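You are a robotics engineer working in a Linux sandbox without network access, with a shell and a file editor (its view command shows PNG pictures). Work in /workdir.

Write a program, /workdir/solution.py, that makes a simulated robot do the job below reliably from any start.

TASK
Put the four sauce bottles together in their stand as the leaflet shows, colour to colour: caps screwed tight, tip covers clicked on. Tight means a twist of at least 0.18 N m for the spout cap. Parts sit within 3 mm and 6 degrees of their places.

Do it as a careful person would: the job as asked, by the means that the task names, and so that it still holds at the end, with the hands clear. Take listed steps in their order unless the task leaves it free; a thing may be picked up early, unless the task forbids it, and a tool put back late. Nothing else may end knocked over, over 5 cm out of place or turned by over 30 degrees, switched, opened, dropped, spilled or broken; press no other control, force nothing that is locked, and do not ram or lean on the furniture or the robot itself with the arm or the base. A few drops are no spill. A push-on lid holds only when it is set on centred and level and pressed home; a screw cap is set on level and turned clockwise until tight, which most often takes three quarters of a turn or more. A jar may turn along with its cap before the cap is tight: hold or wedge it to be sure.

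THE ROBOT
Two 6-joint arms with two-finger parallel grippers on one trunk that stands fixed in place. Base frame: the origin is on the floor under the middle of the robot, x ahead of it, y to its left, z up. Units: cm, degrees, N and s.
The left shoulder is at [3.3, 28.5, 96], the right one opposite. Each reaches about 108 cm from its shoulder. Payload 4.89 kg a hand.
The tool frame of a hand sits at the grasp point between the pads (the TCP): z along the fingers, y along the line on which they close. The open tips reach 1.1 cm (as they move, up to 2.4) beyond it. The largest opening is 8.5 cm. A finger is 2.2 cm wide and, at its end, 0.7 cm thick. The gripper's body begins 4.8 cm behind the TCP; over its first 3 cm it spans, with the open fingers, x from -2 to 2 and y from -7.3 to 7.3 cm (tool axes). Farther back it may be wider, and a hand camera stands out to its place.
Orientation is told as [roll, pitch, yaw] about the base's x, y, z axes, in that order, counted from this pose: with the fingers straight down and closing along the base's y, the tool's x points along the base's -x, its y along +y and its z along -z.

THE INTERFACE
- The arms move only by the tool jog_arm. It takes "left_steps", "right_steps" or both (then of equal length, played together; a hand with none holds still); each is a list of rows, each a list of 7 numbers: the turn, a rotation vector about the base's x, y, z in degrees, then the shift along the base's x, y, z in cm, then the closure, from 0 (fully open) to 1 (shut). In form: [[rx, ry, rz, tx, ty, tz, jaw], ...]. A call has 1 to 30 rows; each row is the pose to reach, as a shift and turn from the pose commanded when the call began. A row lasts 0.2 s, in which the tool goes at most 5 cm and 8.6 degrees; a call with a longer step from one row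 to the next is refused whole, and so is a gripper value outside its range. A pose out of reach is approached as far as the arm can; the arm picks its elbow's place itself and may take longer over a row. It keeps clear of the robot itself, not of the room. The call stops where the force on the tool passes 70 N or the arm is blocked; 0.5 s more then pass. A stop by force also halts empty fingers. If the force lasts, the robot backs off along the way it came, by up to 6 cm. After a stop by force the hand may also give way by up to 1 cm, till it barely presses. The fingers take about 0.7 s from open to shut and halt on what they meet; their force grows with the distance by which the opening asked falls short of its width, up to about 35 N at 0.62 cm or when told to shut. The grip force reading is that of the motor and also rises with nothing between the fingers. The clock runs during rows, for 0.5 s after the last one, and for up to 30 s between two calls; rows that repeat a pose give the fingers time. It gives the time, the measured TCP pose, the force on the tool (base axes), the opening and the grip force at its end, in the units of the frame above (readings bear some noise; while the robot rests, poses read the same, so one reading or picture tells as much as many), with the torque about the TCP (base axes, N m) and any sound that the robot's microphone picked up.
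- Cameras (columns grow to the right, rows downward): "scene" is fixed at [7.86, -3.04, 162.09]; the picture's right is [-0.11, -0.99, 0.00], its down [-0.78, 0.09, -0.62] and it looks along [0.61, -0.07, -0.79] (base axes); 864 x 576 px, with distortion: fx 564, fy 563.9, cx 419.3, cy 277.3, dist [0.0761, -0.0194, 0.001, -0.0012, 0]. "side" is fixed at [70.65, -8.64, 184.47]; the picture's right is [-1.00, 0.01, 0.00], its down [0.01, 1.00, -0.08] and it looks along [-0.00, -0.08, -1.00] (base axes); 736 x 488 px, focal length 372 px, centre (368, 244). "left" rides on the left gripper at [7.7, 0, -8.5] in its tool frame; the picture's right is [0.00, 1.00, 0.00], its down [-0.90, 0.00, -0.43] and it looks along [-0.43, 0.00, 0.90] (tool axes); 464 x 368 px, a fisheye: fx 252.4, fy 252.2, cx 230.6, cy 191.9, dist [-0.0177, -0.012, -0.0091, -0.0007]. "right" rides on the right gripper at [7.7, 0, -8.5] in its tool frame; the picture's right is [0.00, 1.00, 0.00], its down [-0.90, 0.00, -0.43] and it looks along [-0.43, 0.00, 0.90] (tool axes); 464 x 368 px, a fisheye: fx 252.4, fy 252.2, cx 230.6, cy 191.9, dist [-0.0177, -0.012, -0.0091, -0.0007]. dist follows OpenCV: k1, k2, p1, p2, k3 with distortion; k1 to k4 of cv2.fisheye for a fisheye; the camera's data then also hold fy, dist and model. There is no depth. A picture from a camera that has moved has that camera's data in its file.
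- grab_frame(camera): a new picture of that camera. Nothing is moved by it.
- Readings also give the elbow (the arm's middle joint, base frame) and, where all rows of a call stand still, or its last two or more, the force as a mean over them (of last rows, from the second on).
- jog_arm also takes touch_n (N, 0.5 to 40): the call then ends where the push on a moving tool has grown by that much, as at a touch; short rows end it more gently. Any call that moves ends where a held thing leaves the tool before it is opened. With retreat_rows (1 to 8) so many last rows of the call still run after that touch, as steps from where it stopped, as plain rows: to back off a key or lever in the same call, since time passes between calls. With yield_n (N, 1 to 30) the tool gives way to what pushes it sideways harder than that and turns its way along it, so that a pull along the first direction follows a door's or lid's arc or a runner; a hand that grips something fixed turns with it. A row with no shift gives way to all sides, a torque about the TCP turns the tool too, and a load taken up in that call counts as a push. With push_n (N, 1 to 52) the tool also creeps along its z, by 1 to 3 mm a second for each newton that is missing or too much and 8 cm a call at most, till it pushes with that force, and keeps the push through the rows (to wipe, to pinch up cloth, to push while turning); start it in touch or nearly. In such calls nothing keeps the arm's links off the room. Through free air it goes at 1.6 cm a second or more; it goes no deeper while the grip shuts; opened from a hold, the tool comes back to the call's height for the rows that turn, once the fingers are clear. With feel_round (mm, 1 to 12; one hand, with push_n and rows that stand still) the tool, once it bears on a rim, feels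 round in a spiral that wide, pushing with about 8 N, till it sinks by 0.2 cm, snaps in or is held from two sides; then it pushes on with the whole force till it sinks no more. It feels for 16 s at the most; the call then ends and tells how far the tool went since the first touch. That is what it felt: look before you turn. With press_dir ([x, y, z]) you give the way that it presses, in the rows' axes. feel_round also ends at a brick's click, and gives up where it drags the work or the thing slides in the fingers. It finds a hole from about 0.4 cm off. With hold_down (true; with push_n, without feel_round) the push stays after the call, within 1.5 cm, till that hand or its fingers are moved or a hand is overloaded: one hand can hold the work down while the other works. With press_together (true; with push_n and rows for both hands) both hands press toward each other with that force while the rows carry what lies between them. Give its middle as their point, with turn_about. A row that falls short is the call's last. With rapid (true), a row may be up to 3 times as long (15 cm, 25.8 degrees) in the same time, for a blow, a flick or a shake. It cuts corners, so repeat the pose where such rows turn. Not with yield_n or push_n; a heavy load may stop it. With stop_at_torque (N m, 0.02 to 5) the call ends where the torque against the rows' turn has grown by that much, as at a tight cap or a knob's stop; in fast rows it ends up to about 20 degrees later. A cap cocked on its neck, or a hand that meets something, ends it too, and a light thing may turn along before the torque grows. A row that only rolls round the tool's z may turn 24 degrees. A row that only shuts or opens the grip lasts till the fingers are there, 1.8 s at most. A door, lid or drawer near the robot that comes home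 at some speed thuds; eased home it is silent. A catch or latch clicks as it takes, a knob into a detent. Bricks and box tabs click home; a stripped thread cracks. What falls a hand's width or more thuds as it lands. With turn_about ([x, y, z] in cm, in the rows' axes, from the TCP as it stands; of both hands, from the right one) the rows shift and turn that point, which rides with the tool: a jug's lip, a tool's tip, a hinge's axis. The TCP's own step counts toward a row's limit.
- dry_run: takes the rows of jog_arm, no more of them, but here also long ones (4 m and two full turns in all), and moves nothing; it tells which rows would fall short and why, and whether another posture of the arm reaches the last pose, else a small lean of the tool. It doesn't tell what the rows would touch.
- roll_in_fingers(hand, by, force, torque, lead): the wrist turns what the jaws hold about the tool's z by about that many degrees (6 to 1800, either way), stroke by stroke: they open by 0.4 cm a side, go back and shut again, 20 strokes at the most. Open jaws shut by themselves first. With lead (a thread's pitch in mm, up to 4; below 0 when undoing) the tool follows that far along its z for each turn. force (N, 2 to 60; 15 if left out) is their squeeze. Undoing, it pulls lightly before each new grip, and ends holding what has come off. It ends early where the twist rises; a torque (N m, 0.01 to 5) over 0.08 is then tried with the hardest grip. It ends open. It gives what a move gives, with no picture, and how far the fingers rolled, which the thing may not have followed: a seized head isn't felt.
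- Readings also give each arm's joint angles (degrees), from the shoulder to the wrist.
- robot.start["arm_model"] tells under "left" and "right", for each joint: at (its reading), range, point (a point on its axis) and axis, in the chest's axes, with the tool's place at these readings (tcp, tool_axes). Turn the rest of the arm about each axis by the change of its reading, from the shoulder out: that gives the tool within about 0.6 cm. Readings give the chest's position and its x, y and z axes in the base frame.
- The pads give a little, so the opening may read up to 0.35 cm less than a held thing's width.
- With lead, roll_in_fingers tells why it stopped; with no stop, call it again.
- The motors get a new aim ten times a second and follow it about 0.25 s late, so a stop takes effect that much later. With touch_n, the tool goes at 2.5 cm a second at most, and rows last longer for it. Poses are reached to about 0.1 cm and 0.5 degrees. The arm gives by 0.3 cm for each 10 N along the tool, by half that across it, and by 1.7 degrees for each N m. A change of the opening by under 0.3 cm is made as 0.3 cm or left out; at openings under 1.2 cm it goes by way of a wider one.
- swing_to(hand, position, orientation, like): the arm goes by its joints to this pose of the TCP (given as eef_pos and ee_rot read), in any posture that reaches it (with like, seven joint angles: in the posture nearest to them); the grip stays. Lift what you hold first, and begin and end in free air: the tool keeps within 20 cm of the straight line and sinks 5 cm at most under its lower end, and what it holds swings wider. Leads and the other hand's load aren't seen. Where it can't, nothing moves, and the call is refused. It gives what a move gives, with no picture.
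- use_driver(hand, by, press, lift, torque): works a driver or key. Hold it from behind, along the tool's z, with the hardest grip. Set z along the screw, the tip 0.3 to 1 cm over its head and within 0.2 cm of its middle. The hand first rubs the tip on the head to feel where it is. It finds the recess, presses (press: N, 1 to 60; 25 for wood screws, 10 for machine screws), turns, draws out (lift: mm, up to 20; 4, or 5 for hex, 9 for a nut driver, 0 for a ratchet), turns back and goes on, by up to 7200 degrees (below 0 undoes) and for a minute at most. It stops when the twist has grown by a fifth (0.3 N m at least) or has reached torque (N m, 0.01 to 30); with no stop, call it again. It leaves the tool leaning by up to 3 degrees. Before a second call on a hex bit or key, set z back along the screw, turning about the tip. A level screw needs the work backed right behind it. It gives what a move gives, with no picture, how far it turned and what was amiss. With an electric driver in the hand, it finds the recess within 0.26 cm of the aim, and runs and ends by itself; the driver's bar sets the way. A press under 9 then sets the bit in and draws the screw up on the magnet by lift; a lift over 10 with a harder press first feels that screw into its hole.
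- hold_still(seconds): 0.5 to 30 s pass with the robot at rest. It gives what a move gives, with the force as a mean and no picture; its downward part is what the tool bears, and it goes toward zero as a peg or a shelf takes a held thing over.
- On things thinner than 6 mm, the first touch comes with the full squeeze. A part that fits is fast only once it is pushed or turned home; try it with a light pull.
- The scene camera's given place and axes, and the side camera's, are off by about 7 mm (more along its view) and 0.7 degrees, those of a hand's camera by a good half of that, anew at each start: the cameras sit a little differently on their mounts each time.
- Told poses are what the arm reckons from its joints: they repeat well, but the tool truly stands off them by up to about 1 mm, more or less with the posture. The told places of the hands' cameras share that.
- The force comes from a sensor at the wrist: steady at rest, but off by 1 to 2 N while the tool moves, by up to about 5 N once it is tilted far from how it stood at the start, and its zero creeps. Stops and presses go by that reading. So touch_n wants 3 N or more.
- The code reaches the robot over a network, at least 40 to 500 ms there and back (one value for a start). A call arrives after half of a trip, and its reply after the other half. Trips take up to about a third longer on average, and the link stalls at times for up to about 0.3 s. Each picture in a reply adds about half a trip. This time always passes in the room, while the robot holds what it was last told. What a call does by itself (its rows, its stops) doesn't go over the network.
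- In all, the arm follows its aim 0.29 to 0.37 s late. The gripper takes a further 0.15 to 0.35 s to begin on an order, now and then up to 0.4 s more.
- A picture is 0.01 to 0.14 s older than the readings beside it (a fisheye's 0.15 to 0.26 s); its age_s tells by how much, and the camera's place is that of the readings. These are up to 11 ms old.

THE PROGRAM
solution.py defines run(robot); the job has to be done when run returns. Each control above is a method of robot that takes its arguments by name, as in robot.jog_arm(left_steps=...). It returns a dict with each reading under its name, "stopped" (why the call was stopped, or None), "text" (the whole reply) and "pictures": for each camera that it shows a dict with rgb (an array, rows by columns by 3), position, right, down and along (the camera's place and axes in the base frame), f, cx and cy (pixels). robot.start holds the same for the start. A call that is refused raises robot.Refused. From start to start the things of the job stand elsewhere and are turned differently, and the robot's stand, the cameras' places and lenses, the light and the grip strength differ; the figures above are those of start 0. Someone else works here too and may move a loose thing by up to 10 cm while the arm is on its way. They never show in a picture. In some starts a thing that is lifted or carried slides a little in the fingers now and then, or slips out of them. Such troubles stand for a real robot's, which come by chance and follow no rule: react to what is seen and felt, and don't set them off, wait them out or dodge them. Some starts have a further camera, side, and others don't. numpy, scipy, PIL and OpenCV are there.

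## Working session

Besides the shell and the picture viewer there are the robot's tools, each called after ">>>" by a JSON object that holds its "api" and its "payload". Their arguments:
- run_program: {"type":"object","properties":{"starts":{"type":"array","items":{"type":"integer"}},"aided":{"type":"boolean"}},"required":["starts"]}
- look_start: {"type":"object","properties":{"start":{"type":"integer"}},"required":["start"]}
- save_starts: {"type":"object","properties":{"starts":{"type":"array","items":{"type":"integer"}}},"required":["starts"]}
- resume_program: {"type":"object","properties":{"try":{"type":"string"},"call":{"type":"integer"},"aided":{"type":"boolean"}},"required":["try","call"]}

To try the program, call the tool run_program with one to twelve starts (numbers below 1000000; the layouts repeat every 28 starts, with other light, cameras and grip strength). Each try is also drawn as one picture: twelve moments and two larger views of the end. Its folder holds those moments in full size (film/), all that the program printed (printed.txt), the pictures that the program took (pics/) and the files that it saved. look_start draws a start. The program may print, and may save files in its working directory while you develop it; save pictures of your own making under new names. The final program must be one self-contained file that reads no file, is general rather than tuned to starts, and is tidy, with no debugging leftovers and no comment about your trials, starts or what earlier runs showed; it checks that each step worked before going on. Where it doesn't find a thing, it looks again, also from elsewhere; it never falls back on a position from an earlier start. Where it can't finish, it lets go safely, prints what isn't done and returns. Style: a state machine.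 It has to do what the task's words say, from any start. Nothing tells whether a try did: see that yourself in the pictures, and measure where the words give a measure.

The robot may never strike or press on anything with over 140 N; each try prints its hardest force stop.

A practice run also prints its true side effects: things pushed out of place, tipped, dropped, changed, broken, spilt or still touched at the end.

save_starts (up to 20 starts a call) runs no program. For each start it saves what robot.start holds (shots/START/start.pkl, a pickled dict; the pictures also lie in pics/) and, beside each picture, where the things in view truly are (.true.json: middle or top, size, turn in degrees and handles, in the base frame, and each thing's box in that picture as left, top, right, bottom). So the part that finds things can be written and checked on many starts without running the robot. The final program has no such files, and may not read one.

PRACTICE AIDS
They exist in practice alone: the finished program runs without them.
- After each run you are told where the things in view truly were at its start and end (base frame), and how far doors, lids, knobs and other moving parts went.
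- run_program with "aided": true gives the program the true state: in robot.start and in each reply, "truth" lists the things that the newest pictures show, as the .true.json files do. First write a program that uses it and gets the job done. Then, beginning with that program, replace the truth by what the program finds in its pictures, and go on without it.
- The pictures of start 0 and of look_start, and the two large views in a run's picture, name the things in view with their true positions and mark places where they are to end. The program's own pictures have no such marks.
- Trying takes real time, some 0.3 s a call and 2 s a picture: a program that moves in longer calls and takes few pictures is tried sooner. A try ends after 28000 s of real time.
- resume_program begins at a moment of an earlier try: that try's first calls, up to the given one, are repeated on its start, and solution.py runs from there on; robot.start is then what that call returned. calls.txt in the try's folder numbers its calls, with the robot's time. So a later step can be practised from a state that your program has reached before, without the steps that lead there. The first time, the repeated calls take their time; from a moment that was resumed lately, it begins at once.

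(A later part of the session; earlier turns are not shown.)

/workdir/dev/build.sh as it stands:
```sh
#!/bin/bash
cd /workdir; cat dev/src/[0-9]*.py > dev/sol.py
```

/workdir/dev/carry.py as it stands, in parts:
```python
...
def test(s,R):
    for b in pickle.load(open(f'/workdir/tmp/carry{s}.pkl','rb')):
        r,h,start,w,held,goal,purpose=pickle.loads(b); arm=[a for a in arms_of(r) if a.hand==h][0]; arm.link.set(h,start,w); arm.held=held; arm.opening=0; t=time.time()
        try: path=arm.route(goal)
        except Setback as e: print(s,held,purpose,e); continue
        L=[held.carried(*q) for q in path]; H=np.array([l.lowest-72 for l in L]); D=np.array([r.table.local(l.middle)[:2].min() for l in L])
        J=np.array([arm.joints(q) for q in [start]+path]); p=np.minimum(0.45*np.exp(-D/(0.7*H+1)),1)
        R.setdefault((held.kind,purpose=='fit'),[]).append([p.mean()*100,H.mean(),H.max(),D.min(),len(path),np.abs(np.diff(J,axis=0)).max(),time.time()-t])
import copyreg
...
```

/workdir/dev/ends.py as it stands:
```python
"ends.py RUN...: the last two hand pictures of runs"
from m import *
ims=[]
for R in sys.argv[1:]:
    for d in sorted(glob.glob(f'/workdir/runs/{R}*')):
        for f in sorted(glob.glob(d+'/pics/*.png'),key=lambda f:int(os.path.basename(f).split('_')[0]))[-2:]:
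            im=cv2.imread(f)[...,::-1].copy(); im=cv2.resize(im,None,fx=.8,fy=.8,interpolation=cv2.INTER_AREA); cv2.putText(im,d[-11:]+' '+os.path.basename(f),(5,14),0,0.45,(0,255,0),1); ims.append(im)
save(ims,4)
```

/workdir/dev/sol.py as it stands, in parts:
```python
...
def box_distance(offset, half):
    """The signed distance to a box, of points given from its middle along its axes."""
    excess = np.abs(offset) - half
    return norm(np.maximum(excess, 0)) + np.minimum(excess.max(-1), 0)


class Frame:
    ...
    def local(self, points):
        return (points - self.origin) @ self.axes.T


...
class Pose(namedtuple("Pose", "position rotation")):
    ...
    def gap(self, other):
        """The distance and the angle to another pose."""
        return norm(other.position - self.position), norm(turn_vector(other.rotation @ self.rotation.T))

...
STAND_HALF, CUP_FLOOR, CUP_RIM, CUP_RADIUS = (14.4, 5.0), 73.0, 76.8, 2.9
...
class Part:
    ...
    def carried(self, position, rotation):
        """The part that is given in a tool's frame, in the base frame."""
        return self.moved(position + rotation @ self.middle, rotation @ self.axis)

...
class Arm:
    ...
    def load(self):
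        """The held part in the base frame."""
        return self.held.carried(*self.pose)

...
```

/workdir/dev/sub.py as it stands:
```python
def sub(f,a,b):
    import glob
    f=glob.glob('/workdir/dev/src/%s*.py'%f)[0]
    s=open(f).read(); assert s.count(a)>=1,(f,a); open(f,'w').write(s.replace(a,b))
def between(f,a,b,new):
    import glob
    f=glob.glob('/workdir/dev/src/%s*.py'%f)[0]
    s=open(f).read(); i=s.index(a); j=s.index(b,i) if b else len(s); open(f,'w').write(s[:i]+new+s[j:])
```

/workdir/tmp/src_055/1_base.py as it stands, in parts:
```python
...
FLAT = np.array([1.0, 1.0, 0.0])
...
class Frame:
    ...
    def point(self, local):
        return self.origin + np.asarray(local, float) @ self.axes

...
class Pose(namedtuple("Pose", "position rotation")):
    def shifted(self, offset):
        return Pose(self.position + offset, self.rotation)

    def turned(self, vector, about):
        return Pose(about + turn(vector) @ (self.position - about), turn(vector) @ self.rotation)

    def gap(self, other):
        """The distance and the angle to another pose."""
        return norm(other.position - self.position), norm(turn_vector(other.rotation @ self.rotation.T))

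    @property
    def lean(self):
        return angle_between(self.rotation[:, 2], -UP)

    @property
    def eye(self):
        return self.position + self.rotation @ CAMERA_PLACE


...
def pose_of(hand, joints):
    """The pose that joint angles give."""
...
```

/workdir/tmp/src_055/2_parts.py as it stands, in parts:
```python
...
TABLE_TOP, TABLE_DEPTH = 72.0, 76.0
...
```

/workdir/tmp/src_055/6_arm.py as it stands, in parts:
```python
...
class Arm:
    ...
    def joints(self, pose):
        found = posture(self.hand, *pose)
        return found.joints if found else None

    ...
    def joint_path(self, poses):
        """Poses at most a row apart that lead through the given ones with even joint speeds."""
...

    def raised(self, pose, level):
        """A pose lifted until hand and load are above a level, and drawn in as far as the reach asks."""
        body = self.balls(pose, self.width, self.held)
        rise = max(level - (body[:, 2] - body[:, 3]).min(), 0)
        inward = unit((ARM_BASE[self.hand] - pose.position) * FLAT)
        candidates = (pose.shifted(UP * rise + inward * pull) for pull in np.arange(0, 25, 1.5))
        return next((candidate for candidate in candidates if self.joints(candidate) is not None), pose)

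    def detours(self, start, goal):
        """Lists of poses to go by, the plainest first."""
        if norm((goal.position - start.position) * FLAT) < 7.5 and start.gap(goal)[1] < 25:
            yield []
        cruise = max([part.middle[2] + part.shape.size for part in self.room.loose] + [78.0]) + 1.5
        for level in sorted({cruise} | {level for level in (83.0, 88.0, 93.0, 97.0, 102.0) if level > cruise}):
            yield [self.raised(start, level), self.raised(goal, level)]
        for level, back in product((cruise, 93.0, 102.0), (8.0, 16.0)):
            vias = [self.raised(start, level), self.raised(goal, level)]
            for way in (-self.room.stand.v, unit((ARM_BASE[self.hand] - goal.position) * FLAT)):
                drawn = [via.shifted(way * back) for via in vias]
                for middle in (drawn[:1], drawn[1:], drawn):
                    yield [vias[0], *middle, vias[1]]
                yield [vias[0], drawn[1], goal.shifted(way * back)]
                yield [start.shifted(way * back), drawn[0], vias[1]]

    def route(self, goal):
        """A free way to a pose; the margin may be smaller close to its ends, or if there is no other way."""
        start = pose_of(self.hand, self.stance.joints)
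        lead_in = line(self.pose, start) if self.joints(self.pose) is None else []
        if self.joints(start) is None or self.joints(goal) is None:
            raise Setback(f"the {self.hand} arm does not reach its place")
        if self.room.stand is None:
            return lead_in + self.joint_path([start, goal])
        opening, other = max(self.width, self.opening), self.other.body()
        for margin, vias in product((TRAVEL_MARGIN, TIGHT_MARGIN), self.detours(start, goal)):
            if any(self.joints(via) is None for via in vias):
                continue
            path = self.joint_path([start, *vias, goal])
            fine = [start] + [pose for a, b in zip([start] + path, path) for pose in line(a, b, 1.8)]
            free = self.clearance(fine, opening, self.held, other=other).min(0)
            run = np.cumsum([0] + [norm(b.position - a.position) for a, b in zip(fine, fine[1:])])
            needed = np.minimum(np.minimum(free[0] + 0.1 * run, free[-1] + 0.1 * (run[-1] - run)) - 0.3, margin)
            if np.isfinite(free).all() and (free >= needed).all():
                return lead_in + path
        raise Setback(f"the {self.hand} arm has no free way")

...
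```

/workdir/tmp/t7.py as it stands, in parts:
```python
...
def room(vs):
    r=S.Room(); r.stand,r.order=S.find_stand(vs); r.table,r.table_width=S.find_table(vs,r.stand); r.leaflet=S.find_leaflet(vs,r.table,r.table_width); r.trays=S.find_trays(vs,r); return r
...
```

```bash
cd /workdir/dev; cat > /workdir/tmp/c1.py <<'E'
import sys; sys.path.insert(0,'/workdir/dev'); sys.argv=sys.argv[:1]
from lay import *
from sol import *
import copyreg
for s in (28,30,32,34,43,47):
    B=pickle.load(open(f'/workdir/tmp/carry{s}.pkl','rb'))
    r=pickle.loads(B[0])[0]
    print(s,'W',round(r.table_width),'stand',r.table.local(r.stand.origin)[:2].round(),round(r.stand.yaw-r.table.yaw),'trays',[(r.table.local(f.origin)[:2].round(),np.round(h)) for f,h in r.trays])
    for b in B:
        r,h,start,w,held,goal,purpose=pickle.loads(b)
        a,b=held.carried(*start),held.carried(*goal)
        print('   ',h[0],held.kind,purpose,r.table.local(a.middle)[:2].round(),round(a.lowest-72),'->',r.table.local(b.middle)[:2].round(),round(b.lowest-72),'turn',round(start.gap(goal)[1]),end=';')
    print()
E
./py /workdir/tmp/c1.py; ./py carry.py test 28 30 32 34 36 38 40
```

```text
28 W 96 stand [44. 22.] 0 trays [(array([72., 23.]), array([15., 12.])), (array([15., 23.]), array([15., 12.]))]
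    r bottle fit [13. 26.] 5 -> [33. 23.] 6 turn 0;    r bottle fit [32. 32.] 4 -> [40. 23.] 6 turn 15;    r bottle fit [41.  7.] 4 -> [47. 23.] 6 turn 30;    r bottle fit [33. 12.] 4 -> [55. 23.] 6 turn 15;    r seal fit [22. 13.] 6 -> [33. 26.] 18 turn 90;    r seal fit [17. 18.] 6 -> [40. 26.] 18 turn 90;    r seal fit [12. 12.] 6 -> [47. 26.] 18 turn 90;    r seal fit [ 8. 18.] 6 -> [55. 26.] 18 turn 90;    r valve fit [73. 22.] 5 -> [33. 25.] 18 turn 45;    r valve fit [77.  4.] 5 -> [40. 25.] 18 turn 60;    r valve fit [54.  6.] 5 -> [47. 25.] 18 turn 45;    r valve raise [91. 14.] 4 -> [68. 16.] 5 turn 15;    r valve fit [68. 16.] 5 -> [55. 25.] 18 turn 45;    r cap move [93. 22.] 4 -> [68. 16.] 5 turn 100;    r cap raise [68. 14.] 5 -> [68. 16.] 5 turn 139;    r cap fit [69. 15.] 5 -> [33. 25.] 20 turn 45;    r cap fit [79. 29.] 5 -> [40. 25.] 20 turn 45;    r cap raise [52. 37.] 4 -> [68. 16.] 5 turn 71;    r cap fit [67. 15.] 5 -> [47. 25.] 20 turn 45;    r cap fit [69. 28.] 5 -> [55. 25.] 20 turn 45;    r cover fit [67.  6.] 4 -> [37. 10.] 20 turn 91;    r cover move [91. 34.] 4 -> [68. 16.] 5 turn 140;    r cover fit [68. 14.] 5 -> [40. 10.] 20 turn 169;    r cover move [88. 34.] 4 -> [68. 16.] 5 turn 180;    r cover fit [68. 14.] 5 -> [47. 10.] 20 turn 169;    r cover move [41. 13.] 4 -> [41.  9.] 5 turn 140;    r cover fit [42.  7.] 4 -> [55. 10.] 20 turn 161;
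30 W 96 stand [43. 24.] 2 trays [(array([15., 23.]), array([12., 15.])), (array([71., 22.]), array([12., 15.]))]
    r bottle fit [13. 25.] 5 -> [32. 24.] 6 turn 2;    r bottle fit [8. 3.] 4 -> [39. 25.] 6 turn 13;    r bottle fit [37. 12.] 4 -> [46. 25.] 6 turn 17;    l bottle fit [22. 32.] 5 -> [53. 25.] 6 turn 47;    r seal fit [17. 18.] 6 -> [32. 27.] 18 turn 88;    r seal fit [22. 12.] 6 -> [39. 28.] 18 turn 88;    r seal fit [12. 12.] 6 -> [48. 27.] 18 turn 118;    r seal fit [ 8. 18.] 6 -> [50. 24.] 18 turn 17;    r valve fit [49.  7.] 5 -> [32. 27.] 18 turn 32;    r valve fit [55.  3.] 5 -> [39. 27.] 18 turn 32;    r valve fit [72. 21.] 5 -> [44. 27.] 18 turn 77;    r valve raise [88. 13.] 4 -> [44. 11.] 5 turn 50;    r valve fit [44. 11.] 5 -> [51. 25.] 18 turn 107;    r cap raise [86. 28.] 4 -> [44. 11.] 5 turn 104;    r cap fit [45. 11.] 5 -> [32. 27.] 20 turn 17;    r cap raise [87. 20.] 4 -> [44. 11.] 5 turn 90;    r cap fit [44. 11.] 5 -> [39. 27.] 20 turn 17;    r cap raise [81.  5.] 4 -> [44. 10.] 5 turn 94;    r cap fit [44. 10.] 5 -> [44. 26.] 20 turn 77;    r cap raise [68. 26.] 5 -> [44. 11.] 5 turn 5;    r cap fit [44. 11.] 5 -> [51. 25.] 20 turn 107;    r cover fit [52. 10.] 4 -> [36. 12.] 20 turn 155;    r cover fit [29. 14.] 4 -> [43. 12.] 20 turn 95;    l cover move [46. 34.] 4 -> [46. 11.] 5 turn 120;    r cover fit [45. 10.] 4 -> [47. 12.] 20 turn 156;    r cover fit [62.  1.] 4 -> [54. 12.] 20 turn 151;
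32 W 97 stand [43. 20.] 1 trays [(array([15., 23.]), array([11., 15.])), (array([72., 23.]), array([12., 15.]))]
    r bottle fit [13. 26.] 5 -> [32. 21.] 6 turn 1;    l bottle fit [11. 52.] 4 -> [40. 21.] 6 turn 46;    r bottle fit [15.  1.] 4 -> [47. 21.] 6 turn 1;    r bottle fit [40. 34.] 4 -> [54. 21.] 6 turn 16;    r seal fit [22. 12.] 6 -> [32. 24.] 18 turn 89;    r seal fit [ 8. 18.] 6 -> [39. 24.] 18 turn 89;    r seal fit [17. 18.] 6 -> [47. 24.] 18 turn 89;    r seal fit [12. 12.] 6 -> [54. 24.] 18 turn 89;    r valve fit [73. 22.] 5 -> [32. 23.] 18 turn 46;    r valve fit [42.  8.] 5 -> [40. 23.] 18 turn 31;    r valve fit [72.  4.] 5 -> [47. 24.] 18 turn 61;    r valve raise [90.  8.] 4 -> [69. 16.] 5 turn 75;    r valve fit [69. 16.] 5 -> [54. 24.] 18 turn 46;    r cap raise [87. 13.] 4 -> [69. 16.] 5 turn 127;    r cap fit [69. 15.] 5 -> [32. 23.] 20 turn 46;    r cap fit [79. 29.] 5 -> [39. 24.] 20 turn 46;    r cap raise [52.  6.] 4 -> [68. 15.] 5 turn 117;    r cap fit [68. 15.] 5 -> [47. 24.] 20 turn 46;    r cap fit [69. 28.] 5 -> [54. 24.] 20 turn 46;    r cover move [55. 37.] 5 -> [69. 16.] 5 turn 120;    r cover fit [69. 14.] 5 -> [36.  8.] 20 turn 162;    r cover fit [61.  8.] 4 -> [40. 21.] 20 turn 96;    r cover move [66. 45.] 4 -> [69. 16.] 5 turn 160;    r cover fit [70. 14.] 5 -> [47.  8.] 20 turn 164;    r cover move [48. 34.] 5 -> [19. 28.] 5 turn 120;    r cover fit [20. 26.] 5 -> [54.  8.] 20 turn 167;
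34 W 97 stand [43. 22.] -1 trays [(array([73., 23.]), array([15., 12.])), (array([15., 23.]), array([15., 12.]))]
    r bottle fit [13. 25.] 5 -> [32. 23.] 6 turn 1;    l bottle fit [ 8. 43.] 4 -> [39. 23.] 6 turn 44;    r bottle fit [33.  4.] 4 -> [46. 23.] 6 turn 29;    r bottle fit [24.  4.] 4 -> [53. 23.] 6 turn 14;    r seal fit [12. 12.] 6 -> [32. 26.] 18 turn 91;    r seal fit [ 8. 18.] 6 -> [39. 26.] 18 turn 91;    r seal fit [17. 18.] 6 -> [46. 26.] 18 turn 91;    r seal fit [22. 12.] 6 -> [53. 26.] 18 turn 91;    r valve raise [73. 22.] 5 -> [69. 16.] 5 turn 0;    r valve fit [69. 16.] 5 -> [32. 26.] 18 turn 44;    r valve fit [77.  5.] 5 -> [39. 26.] 18 turn 29;    r valve fit [84.  3.] 5 -> [46. 26.] 18 turn 59;    r valve raise [88. 16.] 4 -> [69. 16.] 5 turn 15;    r valve fit [69. 16.] 5 -> [53. 26.] 18 turn 44;    r cap raise [72. 34.] 5 -> [69. 16.] 5 turn 0;    r cap fit [69. 16.] 5 -> [32. 26.] 20 turn 44;    r cap move [91.  7.] 4 -> [69. 16.] 5 turn 140;    r cap raise [68. 14.] 5 -> [69. 16.] 5 turn 130;    r cap fit [70. 16.] 5 -> [39. 26.] 20 turn 44;    r cap raise [66. 33.] 5 -> [19. 28.] 5 turn 5;    r cap fit [19. 28.] 5 -> [46. 26.] 20 turn 14;    r cap raise [69. 28.] 5 -> [69. 16.] 5 turn 0;    r cap fit [69. 16.] 5 -> [53. 26.] 20 turn 44;    r cover fit [58. 12.] 4 -> [32. 23.] 20 turn 104;    r cover move [51. 34.] 4 -> [52.  9.] 5 turn 20;    r cover fit [52.  7.] 4 -> [39. 10.] 20 turn 177;    r cover fit [42. 11.] 4 -> [46. 10.] 20 turn 121;    r cover fit [35. 10.] 4 -> [53. 10.] 20 turn 179;
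43 W 97 stand [43. 22.] 2 trays [(array([72., 25.]), array([12., 15.])), (array([15., 23.]), array([15., 12.]))]
    r bottle fit [13. 26.] 5 -> [32. 22.] 6 turn 2;    l bottle fit [ 7. 34.] 5 -> [39. 23.] 6 turn 47;    r bottle fit [38.  8.] 4 -> [46. 23.] 6 turn 17;    l bottle fit [19. 33.] 5 -> [54. 23.] 6 turn 47;    r seal fit [ 8. 18.] 6 -> [32. 25.] 18 turn 88;    r seal fit [17. 18.] 6 -> [39. 26.] 18 turn 88;    r seal fit [13. 12.] 6 -> [46. 26.] 18 turn 88;    r seal fit [22. 12.] 6 -> [53. 26.] 18 turn 88;    r valve fit [50.  6.] 5 -> [32. 25.] 18 turn 32;    r valve fit [72.  6.] 5 -> [39. 25.] 18 turn 47;    r valve fit [57.  4.] 5 -> [46. 25.] 18 turn 32;    r valve raise [72. 24.] 5 -> [40.  9.] 5 turn 5;    r valve fit [40.  9.] 5 -> [52. 25.] 18 turn 62;    l cap move [44. 38.] 4 -> [40.  9.] 5 turn 160;    r cap raise [41.  7.] 4 -> [40.  9.] 5 turn 127;    r cap fit [41.  9.] 5 -> [32. 25.] 20 turn 17;    r cap raise [88.  7.] 4 -> [40.  9.] 5 turn 91;    r cap fit [40.  9.] 5 -> [39. 25.] 20 turn 17;    r cap raise [64. 35.] 5 -> [40.  9.] 5 turn 25;    r cap fit [40.  9.] 5 -> [46. 26.] 20 turn 17;    r cap raise [68. 29.] 5 -> [40.  9.] 5 turn 5;    r cap fit [40.  9.] 5 -> [52. 25.] 20 turn 62;    r cover fit [78.  2.] 4 -> [36. 10.] 20 turn 169;    r cover fit [48. 14.] 4 -> [43. 10.] 20 turn 147;    r cover move [54. 11.] 5 -> [54. 10.] 5 turn 180;    r cover fit [55.  8.] 4 -> [47. 10.] 20 turn 166;    r cover move [91. 24.] 4 -> [54. 10.] 5 turn 60;    r cover fit [54.  8.] 4 -> [54. 10.] 20 turn 177;
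47 W 97 stand [44. 22.] 1 trays [(array([72., 23.]), array([15., 12.])), (array([16., 22.]), array([15., 12.]))]
    r bottle fit [14. 24.] 5 -> [33. 23.] 6 turn 1;    l bottle fit [13. 48.] 4 -> [40. 23.] 6 turn 46;    r bottle fit [21. 29.] 5 -> [48. 23.] 6 turn 1;    r bottle fit [37. 36.] 4 -> [55. 23.] 6 turn 16;    r seal fit [22. 11.] 6 -> [33. 26.] 18 turn 89;    r seal fit [17. 17.] 6 -> [40. 26.] 18 turn 89;    r seal fit [13. 11.] 6 -> [48. 26.] 18 turn 89;    r seal fit [ 9. 17.] 6 -> [55. 26.] 18 turn 89;    r valve fit [73. 22.] 5 -> [33. 25.] 18 turn 46;    r valve fit [55.  7.] 5 -> [40. 25.] 18 turn 46;    r valve fit [47. 34.] 5 -> [48. 25.] 18 turn 31;    r valve raise [92. 15.] 4 -> [69. 16.] 5 turn 45;    r valve fit [69. 16.] 5 -> [55. 25.] 18 turn 46;    r cap raise [73. 34.] 5 -> [69. 16.] 5 turn 15;    r cap fit [69. 16.] 5 -> [33. 25.] 20 turn 46;    r cap raise [65. -0.] 4 -> [69. 16.] 5 turn 109;    r cap fit [69. 16.] 5 -> [40. 25.] 20 turn 46;    r cap move [90. 27.] 4 -> [69. 16.] 5 turn 120;    r cap raise [68. 15.] 5 -> [69. 16.] 5 turn 125;    r cap fit [69. 16.] 5 -> [48. 25.] 20 turn 46;    r cap fit [69. 28.] 5 -> [55. 26.] 20 turn 46;    r cover fit [78.  3.] 4 -> [37. 10.] 20 turn 144;    r cover fit [84.  3.] 4 -> [41.  7.] 20 turn 164;    r cover move [46. 13.] 5 -> [46.  9.] 5 turn 160;    r cover fit [46.  7.] 4 -> [48. 10.] 20 turn 174;    r cover fit [73.  4.] 4 -> [55.  7.] 20 turn 132;
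risk% meanH maxH minD rows dJ secs
('bottle', True) 28 [ 9.08 13.31 16.15 11.51 18.5   5.28  0.06] worst 19.0 1.0 8.0
('cap', False) 27 [ 4.82  8.95 11.76 13.47 24.07  6.2   0.15] worst 21.0 4.0 9.0
('cap', True) 28 [ 7.99 15.67 19.8  16.71 14.36  4.33  0.07] worst 14.0 9.0 7.0
('cover', False) 13 [ 5.26  9.45 11.75 13.3  29.38  6.92  0.18] worst 11.0 8.0 9.0
('cover', True) 28 [16.27 14.76 21.59  7.85 28.21  6.87  0.06] worst 27.0 1.0 9.0
('seal', True) 28 [ 9.04 15.59 18.02 12.26 17.86  5.29  0.09] worst 12.0 8.0 6.0
('valve', False) 5 [ 4.25  7.26  7.89 13.03 13.8   5.91  0.03] worst 7.0 8.0 8.0
('valve', True) 28 [ 9.66 14.43 18.   13.06 14.39  4.43  0.06] worst 17.0 3.0 7.0
all 9.064904352198345 185
```

```bash
cd /workdir/dev; cat > /workdir/tmp/e1.py <<'E'
import sys; sys.path.insert(0,'/workdir/dev')
from sub import *
sub('6_','''    def route(self, goal):
''','''    def exposure(self, poses):
        """A cost for carrying the load through poses high up and near the table's edge, or a long way."""
        loads = [self.held.carried(*pose) for pose in self.joint_path(poses)]
        inland = self.room.table.local(np.array([load.middle for load in loads]))[:, :2].min(1)
        heights = np.array([load.middle[2] - TABLE_TOP for load in loads])
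        return np.exp(-1.4 * inland / heights).mean() * sqrt(len(loads))

    def low_ways(self, start, goal):
        """Lists of poses that keep a load low and well over the table for as long as possible, the safest first."""
        first, last = self.raised(start, self.cruise), self.raised(goal, self.cruise)
        low = self.held.carried(*first).middle
        ways = [[first, last]]
        for share, inland in product((0.0, 0.25, 0.5, 0.75, 1.0), (10.0, 14.0, 18.0, 24.0)):
            pose = pose_of(self.hand, self.joints(first) * (1 - share) + self.joints(last) * share)
            place = self.room.table.local(low + share * FLAT * (self.held.carried(*last).middle - low))
            place = self.room.table.point(np.maximum(place, [inland, inland, 0]))
            via = Pose(place - pose.rotation @ self.held.middle, pose.rotation)
            if self.joints(via) is not None:
                via = self.raised(via, self.cruise)
                ways += [[first, via, last]] + [[first, via, self.raised(via, level), self.raised(goal, level)]
                                                for level in (88.0, 93.0)]
        return sorted(ways, key=lambda vias: self.exposure([start, *vias, goal]))

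    def route(self, goal):
''')
sub('6_','''        cruise = max([part.middle[2] + part.shape.size for part in self.room.loose] + [78.0]) + 1.5
''','''        if self.held:
            yield from self.low_ways(start, goal)
        cruise = self.cruise
''')
sub('6_','''    def raised(self, pose, level):''','''    @property
    def cruise(self):
        return max([part.middle[2] + part.shape.size for part in self.room.loose] + [78.0]) + 1.5

    def raised(self, pose, level):''')
E
./py /workdir/tmp/e1.py; ./build.sh; ./py carry.py test 28 30 32 34 36 38 40
```

```text
risk% meanH maxH minD rows dJ secs
('bottle', True) 28 [ 7.91 12.73 15.55 11.51 20.    5.73  0.73] worst 15.0 1.0 11.0
('cap', False) 27 [ 3.18  8.03 10.39 13.53 24.85  7.06  0.92] worst 8.0 4.0 11.0
('cap', True) 28 [ 5.39 13.51 19.8  16.71 17.39  5.75  1.39] worst 10.0 9.0 11.0
('cover', False) 13 [ 4.03  9.05 10.87 13.3  30.46  7.39  1.14] worst 11.0 8.0 11.0
('cover', True) 28 [ 8.94 10.66 21.16  7.85 31.36  7.07  1.  ] worst 16.0 1.0 9.0
('seal', True) 28 [ 5.42 13.41 18.   12.26 22.39  5.25  1.67] worst 6.0 8.0 7.0
('valve', False) 5 [ 3.45  7.35  7.81 13.03 15.6   6.5   0.4 ] worst 6.0 8.0 8.0
('valve', True) 28 [ 6.51 12.53 18.   13.1  17.96  5.65  1.21] worst 14.0 3.0 11.0
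all 6.012116374948897 185/workdir/dev/sol.py:1436: RuntimeWarning: overflow encountered in exp
  return np.exp(-1.4 * inland / heights).mean() * sqrt(len(loads))
```

```bash
cd /workdir/dev; cat > /workdir/tmp/e2.py <<'E'
import sys; sys.path.insert(0,'/workdir/dev')
from sub import *
s=open('/workdir/dev/src/6_arm.py').read()
a=s.index('    def exposure(self'); b=s.index('    def route(self')
s=s[:a]+s[b:]
new='''    def exposure(self, poses):
        """A cost for carrying the load through poses: high up near the table's edge, over the stand, or a long way."""
        places = np.array([self.held.carried(*pose).middle for pose in self.joint_path(poses)])
        inland = np.maximum(self.room.table.local(places)[:, :2].min(1), -2)
        beside_stand = np.maximum(box_distance(self.room.stand.local(places)[:, :2], STAND_HALF), 0)
        heights = np.maximum(places[:, 2] - TABLE_TOP, 2)
        return (np.exp(-1.4 * inland / heights) + 0.55 * np.exp(-beside_stand / 2.5)).mean() * sqrt(len(places))

    def low_ways(self, start, goal, cruise):
        """Lists of poses that keep a load low and well over the table, the safest first."""
        first, last = self.raised(start, cruise), self.raised(goal, cruise)
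        here, there = (self.room.table.local(self.held.carried(*pose).middle) for pose in (first, last))
        ways = [[first, last]]
        for share, inland in product(np.linspace(0, 1, 5), (10.0, 14.0, 18.0, 24.0)):
            rotation = pose_of(self.hand, self.joints(first) * (1 - share) + self.joints(last) * share).rotation
            place = self.room.table.point(np.maximum(here + share * FLAT * (there - here), inland * FLAT))
            via = Pose(place - rotation @ self.held.middle, rotation)
            if self.joints(via) is not None:
                via = self.raised(via, cruise)
                ways.append([first, via, last])
                ways += [[first, via, self.raised(via, level), self.raised(goal, level)] for level in (88.0, 93.0)]
        return sorted(ways, key=lambda vias: self.exposure([start, *vias, goal]))

'''
s=s.replace('    def detours(self',new+'    def detours(self')
s=s.replace('''    @property
    def cruise(self):
        return max([part.middle[2] + part.shape.size for part in self.room.loose] + [78.0]) + 1.5

''','')
s=s.replace('''        if self.held:
            yield from self.low_ways(start, goal)
        cruise = self.cruise
''','''        cruise = max([part.middle[2] + part.shape.size for part in self.room.loose] + [78.0]) + 1.5
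        if self.held and min(self.held.carried(*pose).lowest for pose in (start, goal)) < cruise:
            yield from self.low_ways(start, goal, cruise)
''')
open('/workdir/dev/src/6_arm.py','w').write(s)
c=open('/workdir/dev/carry.py').read()
c=c.replace("p=np.minimum(0.45*np.exp(-D/(0.7*H+1)),1)","p=np.minimum(0.45*np.exp(-D/(0.7*H+1)),1)+0.25*np.exp(-np.maximum(box_distance(r.stand.local(np.array([l.middle for l in L]))[:,:2],STAND_HALF),0)/2.5)")
open('/workdir/dev/carry.py','w').write(c)
E
./py /workdir/tmp/e2.py; ./build.sh; ./py carry.py test 28 30 32 34 36 38 40 43 45 47 49 51 53 54 > /workdir/tmp/new.txt & 
mkdir -p /workdir/tmp/old; cd /workdir/dev; sleep 5; cp sol.py /workdir/tmp/sol_new.py; cp /workdir/tmp/good_055.py sol.py; ./py carry.py test 28 30 32 34 36 38 40 43 45 47 49 51 53 54; ./build.sh; wait; cat /workdir/tmp/new.txt
```

```text
risk% meanH maxH minD rows dJ secs
('bottle', False) 3 [13.65 12.28 15.02  9.67 21.    6.32  0.1 ] worst 18.0 7.0 7.0
('bottle', True) 56 [21.16 13.21 16.02 12.59 18.3   5.37  0.06] worst 33.0 1.0 8.0
('cap', False) 56 [ 7.71  9.25 12.29 11.64 24.71  6.29  0.16] worst 21.0 -0.0 11.0
('cap', True) 56 [21.37 15.87 19.94 15.85 14.48  4.61  0.08] worst 30.0 9.0 7.0
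('cover', False) 24 [ 9.73 10.25 12.51 11.57 29.17  6.93  0.14] worst 24.0 5.0 9.0
('cover', True) 56 [20.61 14.35 21.31  7.26 28.79  6.89  0.06] worst 42.0 -5.0 9.0
('seal', True) 56 [21.56 15.78 18.01 12.23 18.43  5.32  0.1 ] worst 27.0 8.0 7.0
('valve', False) 10 [ 5.02  8.18  9.09 13.58 14.7   6.19  0.04] worst 16.0 8.0 9.0
('valve', True) 56 [21.43 14.52 18.   13.18 14.38  4.54  0.07] worst 28.0 3.0 7.0
all 17.961245875239758 373
risk% meanH maxH minD rows dJ secs
('bottle', False) 3 [ 9.61  9.46 11.45  9.67 21.33  6.93  0.65] worst 17.0 7.0 7.0
('bottle', True) 56 [19.75 12.81 15.63 12.59 19.57  5.79  0.56] worst 29.0 1.0 11.0
('cap', False) 56 [ 6.2   8.64 11.06 11.67 25.82  7.    1.06] worst 18.0 -0.0 12.0
('cap', True) 56 [16.66 14.11 19.94 15.85 18.09  6.42  0.55] worst 26.0 9.0 11.0
('cover', False) 24 [ 8.77  9.85 11.9  11.57 29.79  7.2   0.98] worst 24.0 5.0 11.0
('cover', True) 56 [14.55 10.13 21.02  7.26 32.29  7.12  0.7 ] worst 42.0 -5.0 11.0
('seal', True) 56 [17.11 13.62 18.   12.23 22.61  5.35  0.76] worst 24.0 8.0 7.0
('valve', False) 10 [ 3.9   7.63  8.17 13.58 15.9   6.81  0.36] worst 10.0 8.0 9.0
('valve', True) 56 [17.21 13.   18.   13.2  17.91  5.95  0.59] worst 25.0 3.0 11.0
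all 14.479359517377103 373
```

```bash
cd /workdir/dev; sed -i 's/^        R.setdefault((held.kind/        if D.min()<min(D[0],D[-1])-2.5 or p.mean()>0.27: print(s,h,held,purpose,round(p.mean()*100),[tuple(int(x) for x in (*r.table.local(l.middle)[:2],l.lowest-72)) for l in L[::3]])\n&/' carry.py; (./py carry.py test 28 30 32 34 36 38 40 | grep -v '^(' ) & ./py carry.py test 43 45 47 49 51 53 54 | grep -v '^('; wait
```

```text
32 right yellow cover fit 28 [(60, 8, 7), (58, 10, 7), (55, 11, 7), (55, 11, 17), (54, 13, 19), (52, 18, 18), (47, 21, 19), (41, 21, 22), (39, 20, 22)]
32 right green cover fit 27 [(19, 26, 7), (19, 26, 14), (19, 26, 20), (24, 25, 21), (28, 23, 21), (32, 22, 22), (36, 20, 22), (40, 18, 22), (43, 16, 23), (46, 14, 23), (50, 11, 23), (53, 9, 24), (54, 8, 22)]
34 right red bottle fit 28 [(32, 4, 7), (32, 4, 14), (36, 9, 16), (41, 17, 16), (46, 23, 14), (46, 23, 9)]
34 right brown cover fit 31 [(57, 11, 7), (56, 10, 16), (55, 8, 24), (55, 13, 22), (53, 19, 20), (50, 24, 20), (45, 26, 22), (37, 25, 25), (32, 23, 28), (32, 23, 20)]
36 right red bottle fit 29 [(27, 4, 7), (27, 4, 14), (31, 9, 15), (39, 16, 16), (47, 21, 14), (47, 21, 9)]
risk% meanH maxH minD rows dJ secs
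all 13.982368059478176 185
45 right red bottle fit 28 [(29, 3, 7), (29, 3, 14), (33, 8, 16), (39, 16, 16), (46, 23, 14), (46, 23, 9)]
47 right yellow cover fit 42 [(83, 0, 4), (81, -4, 4), (80, -3, 7), (77, -1, 8), (73, 1, 9), (69, 3, 10), (64, 5, 11), (60, 6, 13), (56, 7, 14), (51, 7, 16), (46, 7, 18), (42, 7, 19)]
51 right brown cap move 10 [(91, 9, 4), (88, 4, 4), (88, 4, 8), (80, 10, 8), (71, 14, 8), (68, 16, 5)]
risk% meanH maxH minD rows dJ secs
all 14.968420260522326 188
```

```bash
cd /workdir/dev; ./build.sh; awk 'length>120' sol.py; python3 -m pyflakes sol.py 2>&1 | head; cp sol.py ../solution.py
```

```text
python3.13: No module named pyflakes
```

>>> {"api": "run_program", "payload": {"starts": [89,90,91,92]}}

```text
start 89: the program ran to its end; ended at 1773 s after 749 calls; force stops 0; side effects: none; picture: runs/056_start89/film.png
truly, at the start (base frame, cm): bottle stand middle [75.7, -11.1, 74.4], turned -45.0 degrees; chocolate bottle middle [57.5, 14.2, 79.1], turned -45.0 degrees; neck seal middle [48.6, 12.4, 73.6], turned -45.0 degrees; drip valve middle [96.8, -55.5, 73.0], turned 78.0 degrees; caramel bottle middle [59.5, 22.8, 79.1], turned -45.0 degrees; neck seal middle [55.0, 6.1, 73.6], turned -45.0 degrees; drip valve middle [97.1, -31.0, 73.6], turned -45.0 degrees; berry bottle middle [65.7, -19.8, 78.5], turned -94.0 degrees; neck seal middle [47.2, 4.7, 73.6], turned -45.0 degrees; drip valve middle [76.7, -27.6, 73.0], turned 51.0 degrees; mint bottle middle [79.9, 1.8, 78.5], turned 141.0 degrees; neck seal middle [54.3, -1.7, 73.6], turned -45.0 degrees; drip valve middle [97.4, -37.8, 73.6], turned -45.0 degrees; spout cap middle [105.9, -22.2, 75.3], turned -45.0 degrees; tip cover middle [76.0, -32.8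, 72.7], turned 53.0 degrees; spout cap middle [105.0, -48.3, 74.2], turned 162.0 degrees
truly, at the end (base frame, cm): bottle stand middle [75.7, -11.1, 74.4], turned -45.0 degrees; chocolate bottle middle [68.8, -3.1, 79.5], turned -128.0 degrees; neck seal middle [68.9, -3.1, 84.4], turned 127.0 degrees; drip valve middle [83.8, -18.2, 86.3], turned 6.0 degrees; caramel bottle middle [73.7, -8.0, 79.5], turned -154.0 degrees; neck seal middle [78.9, -13.1, 84.4], turned -91.0 degrees; drip valve middle [73.7, -8.1, 86.3], turned -124.0 degrees; berry bottle middle [78.8, -13.1, 79.5], turned 177.0 degrees; neck seal middle [73.6, -8.1, 84.4], turned -80.0 degrees; drip valve middle [68.8, -3.1, 86.3], turned -2.0 degrees; mint bottle middle [83.8, -18.1, 79.5], turned 25.0 degrees; neck seal middle [83.8, -18.1, 84.4], turned -87.0 degrees; drip valve middle [78.9, -13.2, 86.3], turned -142.0 degrees; spout cap middle [68.8, -3.1, 87.4], turned 178.0 degrees; tip cover middle [68.8, -3.1, 90.2], turned -169.0 degrees; spout cap middle [73.7, -8.0, 87.4], turned 126.0 degrees
The brown cap is tight at 0.36 N m.
The yellow cap is tight at 0.39 N m.
The red cap is tight at 0.36 N m.
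The green cap is tight at 0.38 N m.
All four bottles are put together.

start 90: the program ran to its end; ended at 1618 s after 730 calls; force stops 0; side effects: none; picture: runs/056_start90/film.png
truly, at the start (base frame, cm): bottle stand middle [76.2, -9.0, 74.4], turned -46.0 degrees; chocolate bottle middle [57.5, 14.2, 79.1], turned -45.0 degrees; neck seal middle [48.7, 12.4, 73.6], turned -45.0 degrees; drip valve middle [103.8, -45.5, 73.0], turned 62.0 degrees; caramel bottle middle [66.7, 30.8, 78.5], turned 46.0 degrees; neck seal middle [55.0, 6.1, 73.6], turned -45.0 degrees; drip valve middle [97.1, -31.1, 73.6], turned -45.0 degrees; berry bottle middle [55.8, -14.9, 78.5], turned 161.0 degrees; neck seal middle [47.2, 4.7, 73.6], turned -45.0 degrees; drip valve middle [88.1, -45.3, 73.0], turned 81.0 degrees; mint bottle middle [50.3, -8.8, 78.5], turned -54.0 degrees; neck seal middle [54.3, -1.7, 73.6], turned -45.0 degrees; drip valve middle [91.5, -51.5, 73.0], turned 154.0 degrees; spout cap middle [105.9, -22.2, 75.3], turned -45.0 degrees; tip cover middle [77.9, -26.7, 72.7], turned -105.0 degrees; spout cap middle [99.4, -54.8, 74.2], turned 78.0 degrees
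truly, at the end (base frame, cm): bottle stand middle [76.2, -9.0, 74.4], turned -46.0 degrees; chocolate bottle middle [69.4, -0.9, 79.5], turned -134.0 degrees; neck seal middle [69.5, -1.0, 84.4], turned -60.0 degrees; drip valve middle [84.2, -16.1, 86.3], turned 0.0 degrees; caramel bottle middle [74.3, -5.8, 79.5], turned -32.0 degrees; neck seal middle [84.3, -16.2, 84.4], turned -79.0 degrees; drip valve middle [79.3, -11.0, 86.3], turned -114.0 degrees; berry bottle middle [79.3, -11.0, 79.5], turned 76.0 degrees; neck seal middle [79.3, -11.0, 84.4], turned -69.0 degrees; drip valve middle [74.4, -5.8, 86.3], turned -22.0 degrees; mint bottle middle [84.2, -16.1, 79.5], turned -161.0 degrees; neck seal middle [74.4, -5.9, 84.4], turned -77.0 degrees; drip valve middle [69.5, -0.9, 86.3], turned 109.0 degrees; spout cap middle [69.4, -0.9, 87.4], turned 180.0 degrees; tip cover middle [69.4, -0.9, 90.2], turned -170.0 degrees; spout cap middle [74.3, -5.8, 87.4], turned 144.0 degrees
The brown cap is tight at 0.55 N m.
The yellow cap is tight at 0.46 N m.
The red cap is tight at 0.47 N m.
The green cap is tight at 0.51 N m.
All four bottles are put together.

start 91: the program ran to its end; ended at 1892 s after 865 calls; force stops 0; side effects: none; picture: runs/056_start91/film.png
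truly, at the start (base frame, cm): bottle stand middle [69.5, -3.5, 74.4], turned -45.0 degrees; chocolate bottle middle [50.4, 21.3, 79.1], turned -45.0 degrees; neck seal middle [41.6, 19.5, 73.6], turned -45.0 degrees; drip valve middle [85.1, -18.3, 73.6], turned -45.0 degrees; caramel bottle middle [39.3, 1.9, 78.5], turned 121.0 degrees; neck seal middle [47.9, 13.1, 73.6], turned -45.0 degrees; drip valve middle [90.0, -24.0, 73.6], turned -45.0 degrees; berry bottle middle [55.6, -12.0, 78.5], turned -104.0 degrees; neck seal middle [40.2, 11.7, 73.6], turned -45.0 degrees; drip valve middle [70.8, -30.3, 73.0], turned 109.0 degrees; mint bottle middle [82.5, 3.4, 78.5], turned -61.0 degrees; neck seal middle [47.2, 5.4, 73.6], turned -45.0 degrees; drip valve middle [76.2, -37.1, 73.0], turned 80.0 degrees; spout cap middle [98.9, -15.2, 75.3], turned -45.0 degrees; tip cover middle [66.7, -12.7, 72.7], turned 74.0 degrees; spout cap middle [105.6, -31.7, 74.2], turned -18.0 degrees
truly, at the end (base frame, cm): bottle stand middle [69.5, -3.5, 74.4], turned -45.0 degrees; chocolate bottle middle [62.5, 4.5, 79.5], turned -152.0 degrees; neck seal middle [62.5, 4.5, 84.4], turned 101.0 degrees; drip valve middle [67.5, -0.5, 86.3], turned -117.0 degrees; caramel bottle middle [67.6, -0.5, 79.5], turned 28.0 degrees; neck seal middle [72.7, -5.4, 84.4], turned 103.0 degrees; drip valve middle [62.6, 4.5, 86.3], turned -124.0 degrees; berry bottle middle [72.6, -5.3, 79.5], turned 149.0 degrees; neck seal middle [67.7, -0.5, 84.4], turned 110.0 degrees; drip valve middle [77.6, -10.4, 86.3], turned -1.0 degrees; mint bottle middle [77.7, -10.5, 79.5], turned -152.0 degrees; neck seal middle [77.6, -10.5, 84.4], turned 16.0 degrees; drip valve middle [72.6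, -5.4, 86.3], turned -7.0 degrees; spout cap middle [62.5, 4.5, 87.4], turned 160.0 degrees; tip cover middle [62.5, 4.5, 90.2], turned -157.0 degrees; spout cap middle [67.6, -0.5, 87.4], turned 148.0 degrees
Setback in bring: the black seal has slipped.
Setback in set_aside: the red cap has slipped.
The brown cap is tight at 0.37 N m.
The yellow cap is tight at 0.40 N m.
The red cap is tight at 0.32 N m.
The green cap is tight at 0.40 N m.
Setback in bring: the green cover has slipped.
All four bottles are put together.

start 92: the program ran to its end; ended at 1824 s after 789 calls; force stops 0; side effects: none; picture: runs/056_start92/film.png
truly, at the start (base frame, cm): bottle stand middle [68.4, -4.2, 74.4], turned -41.0 degrees; chocolate bottle middle [50.4, 21.3, 79.1], turned -45.0 degrees; neck seal middle [41.6, 19.5, 73.6], turned -45.0 degrees; drip valve middle [85.6, 4.2, 73.0], turned 39.0 degrees; caramel bottle middle [76.0, 14.7, 78.5], turned 87.0 degrees; neck seal middle [47.9, 13.1, 73.6], turned -45.0 degrees; drip valve middle [90.0, -24.0, 73.6], turned -45.0 degrees; berry bottle middle [45.2, -4.8, 78.5], turned 83.0 degrees; neck seal middle [40.2, 11.7, 73.6], turned -45.0 degrees; drip valve middle [67.6, -18.0, 73.0], turned -169.0 degrees; mint bottle middle [34.2, 5.6, 78.5], turned -177.0 degrees; neck seal middle [47.2, 5.4, 73.6], turned -45.0 degrees; drip valve middle [90.4, -30.7, 73.6], turned -45.0 degrees; spout cap middle [89.9, -48.8, 73.7], turned -146.0 degrees; tip cover middle [97.0, -36.5, 72.7], turned -112.0 degrees; spout cap middle [105.5, -33.4, 74.2], turned 11.0 degrees
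truly, at the end (base frame, cm): bottle stand middle [68.4, -4.2, 74.4], turned -41.0 degrees; chocolate bottle middle [60.9, 3.4, 79.5], turned -124.0 degrees; neck seal middle [60.9, 3.3, 84.4], turned 129.0 degrees; drip valve middle [77.1, -10.5, 86.3], turned 8.0 degrees; caramel bottle middle [66.3, -1.3, 79.5], turned 19.0 degrees; neck seal middle [71.7, -6.0, 84.4], turned 99.0 degrees; drip valve middle [71.6, -6.0, 86.3], turned -140.0 degrees; berry bottle middle [71.6, -6.0, 79.5], turned -29.0 degrees; neck seal middle [66.3, -1.4, 84.4], turned 115.0 degrees; drip valve middle [66.3, -1.3, 86.3], turned 137.0 degrees; mint bottle middle [77.1, -10.4, 79.5], turned 62.0 degrees; neck seal middle [77.1, -10.5, 84.4], turned 98.0 degrees; drip valve middle [60.9, 3.4, 86.3], turned -95.0 degrees; spout cap middle [60.9, 3.4, 87.4], turned 36.0 degrees; tip cover middle [60.9, 3.4, 90.2], turned -147.0 degrees; spout cap middle [66.3, -1.3, 87.4], turned 159.0 degrees
Setback in set_on: the red cap does not go into its seat.
The brown cap is tight at 0.38 N m.
The yellow cap is tight at 0.36 N m.
The red cap is tight at 0.33 N m.
The green cap is tight at 0.34 N m.
All four bottles are put together.
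```

```bash
cd /workdir/dev; cp sol.py ../tmp/good_056.py; cp -r src ../tmp/src_056; ./py ends.py 056_start89 056_start90 056_start91 056_start92; ls ../runs/056_start92 ../runs/056_start92/film
```

```text
../runs/056_start92:
calls.txt
film
film.png
pics
printed.txt
solution.py

../runs/056_start92/film:
00_0s.png
01_73s.png
02_114s.png
03_190s.png
04_310s.png
05_429s.png
06_661s.png
07_863s.png
08_1062s.png
09_1307s.png
10_1531s.png
11_1824s.png
```

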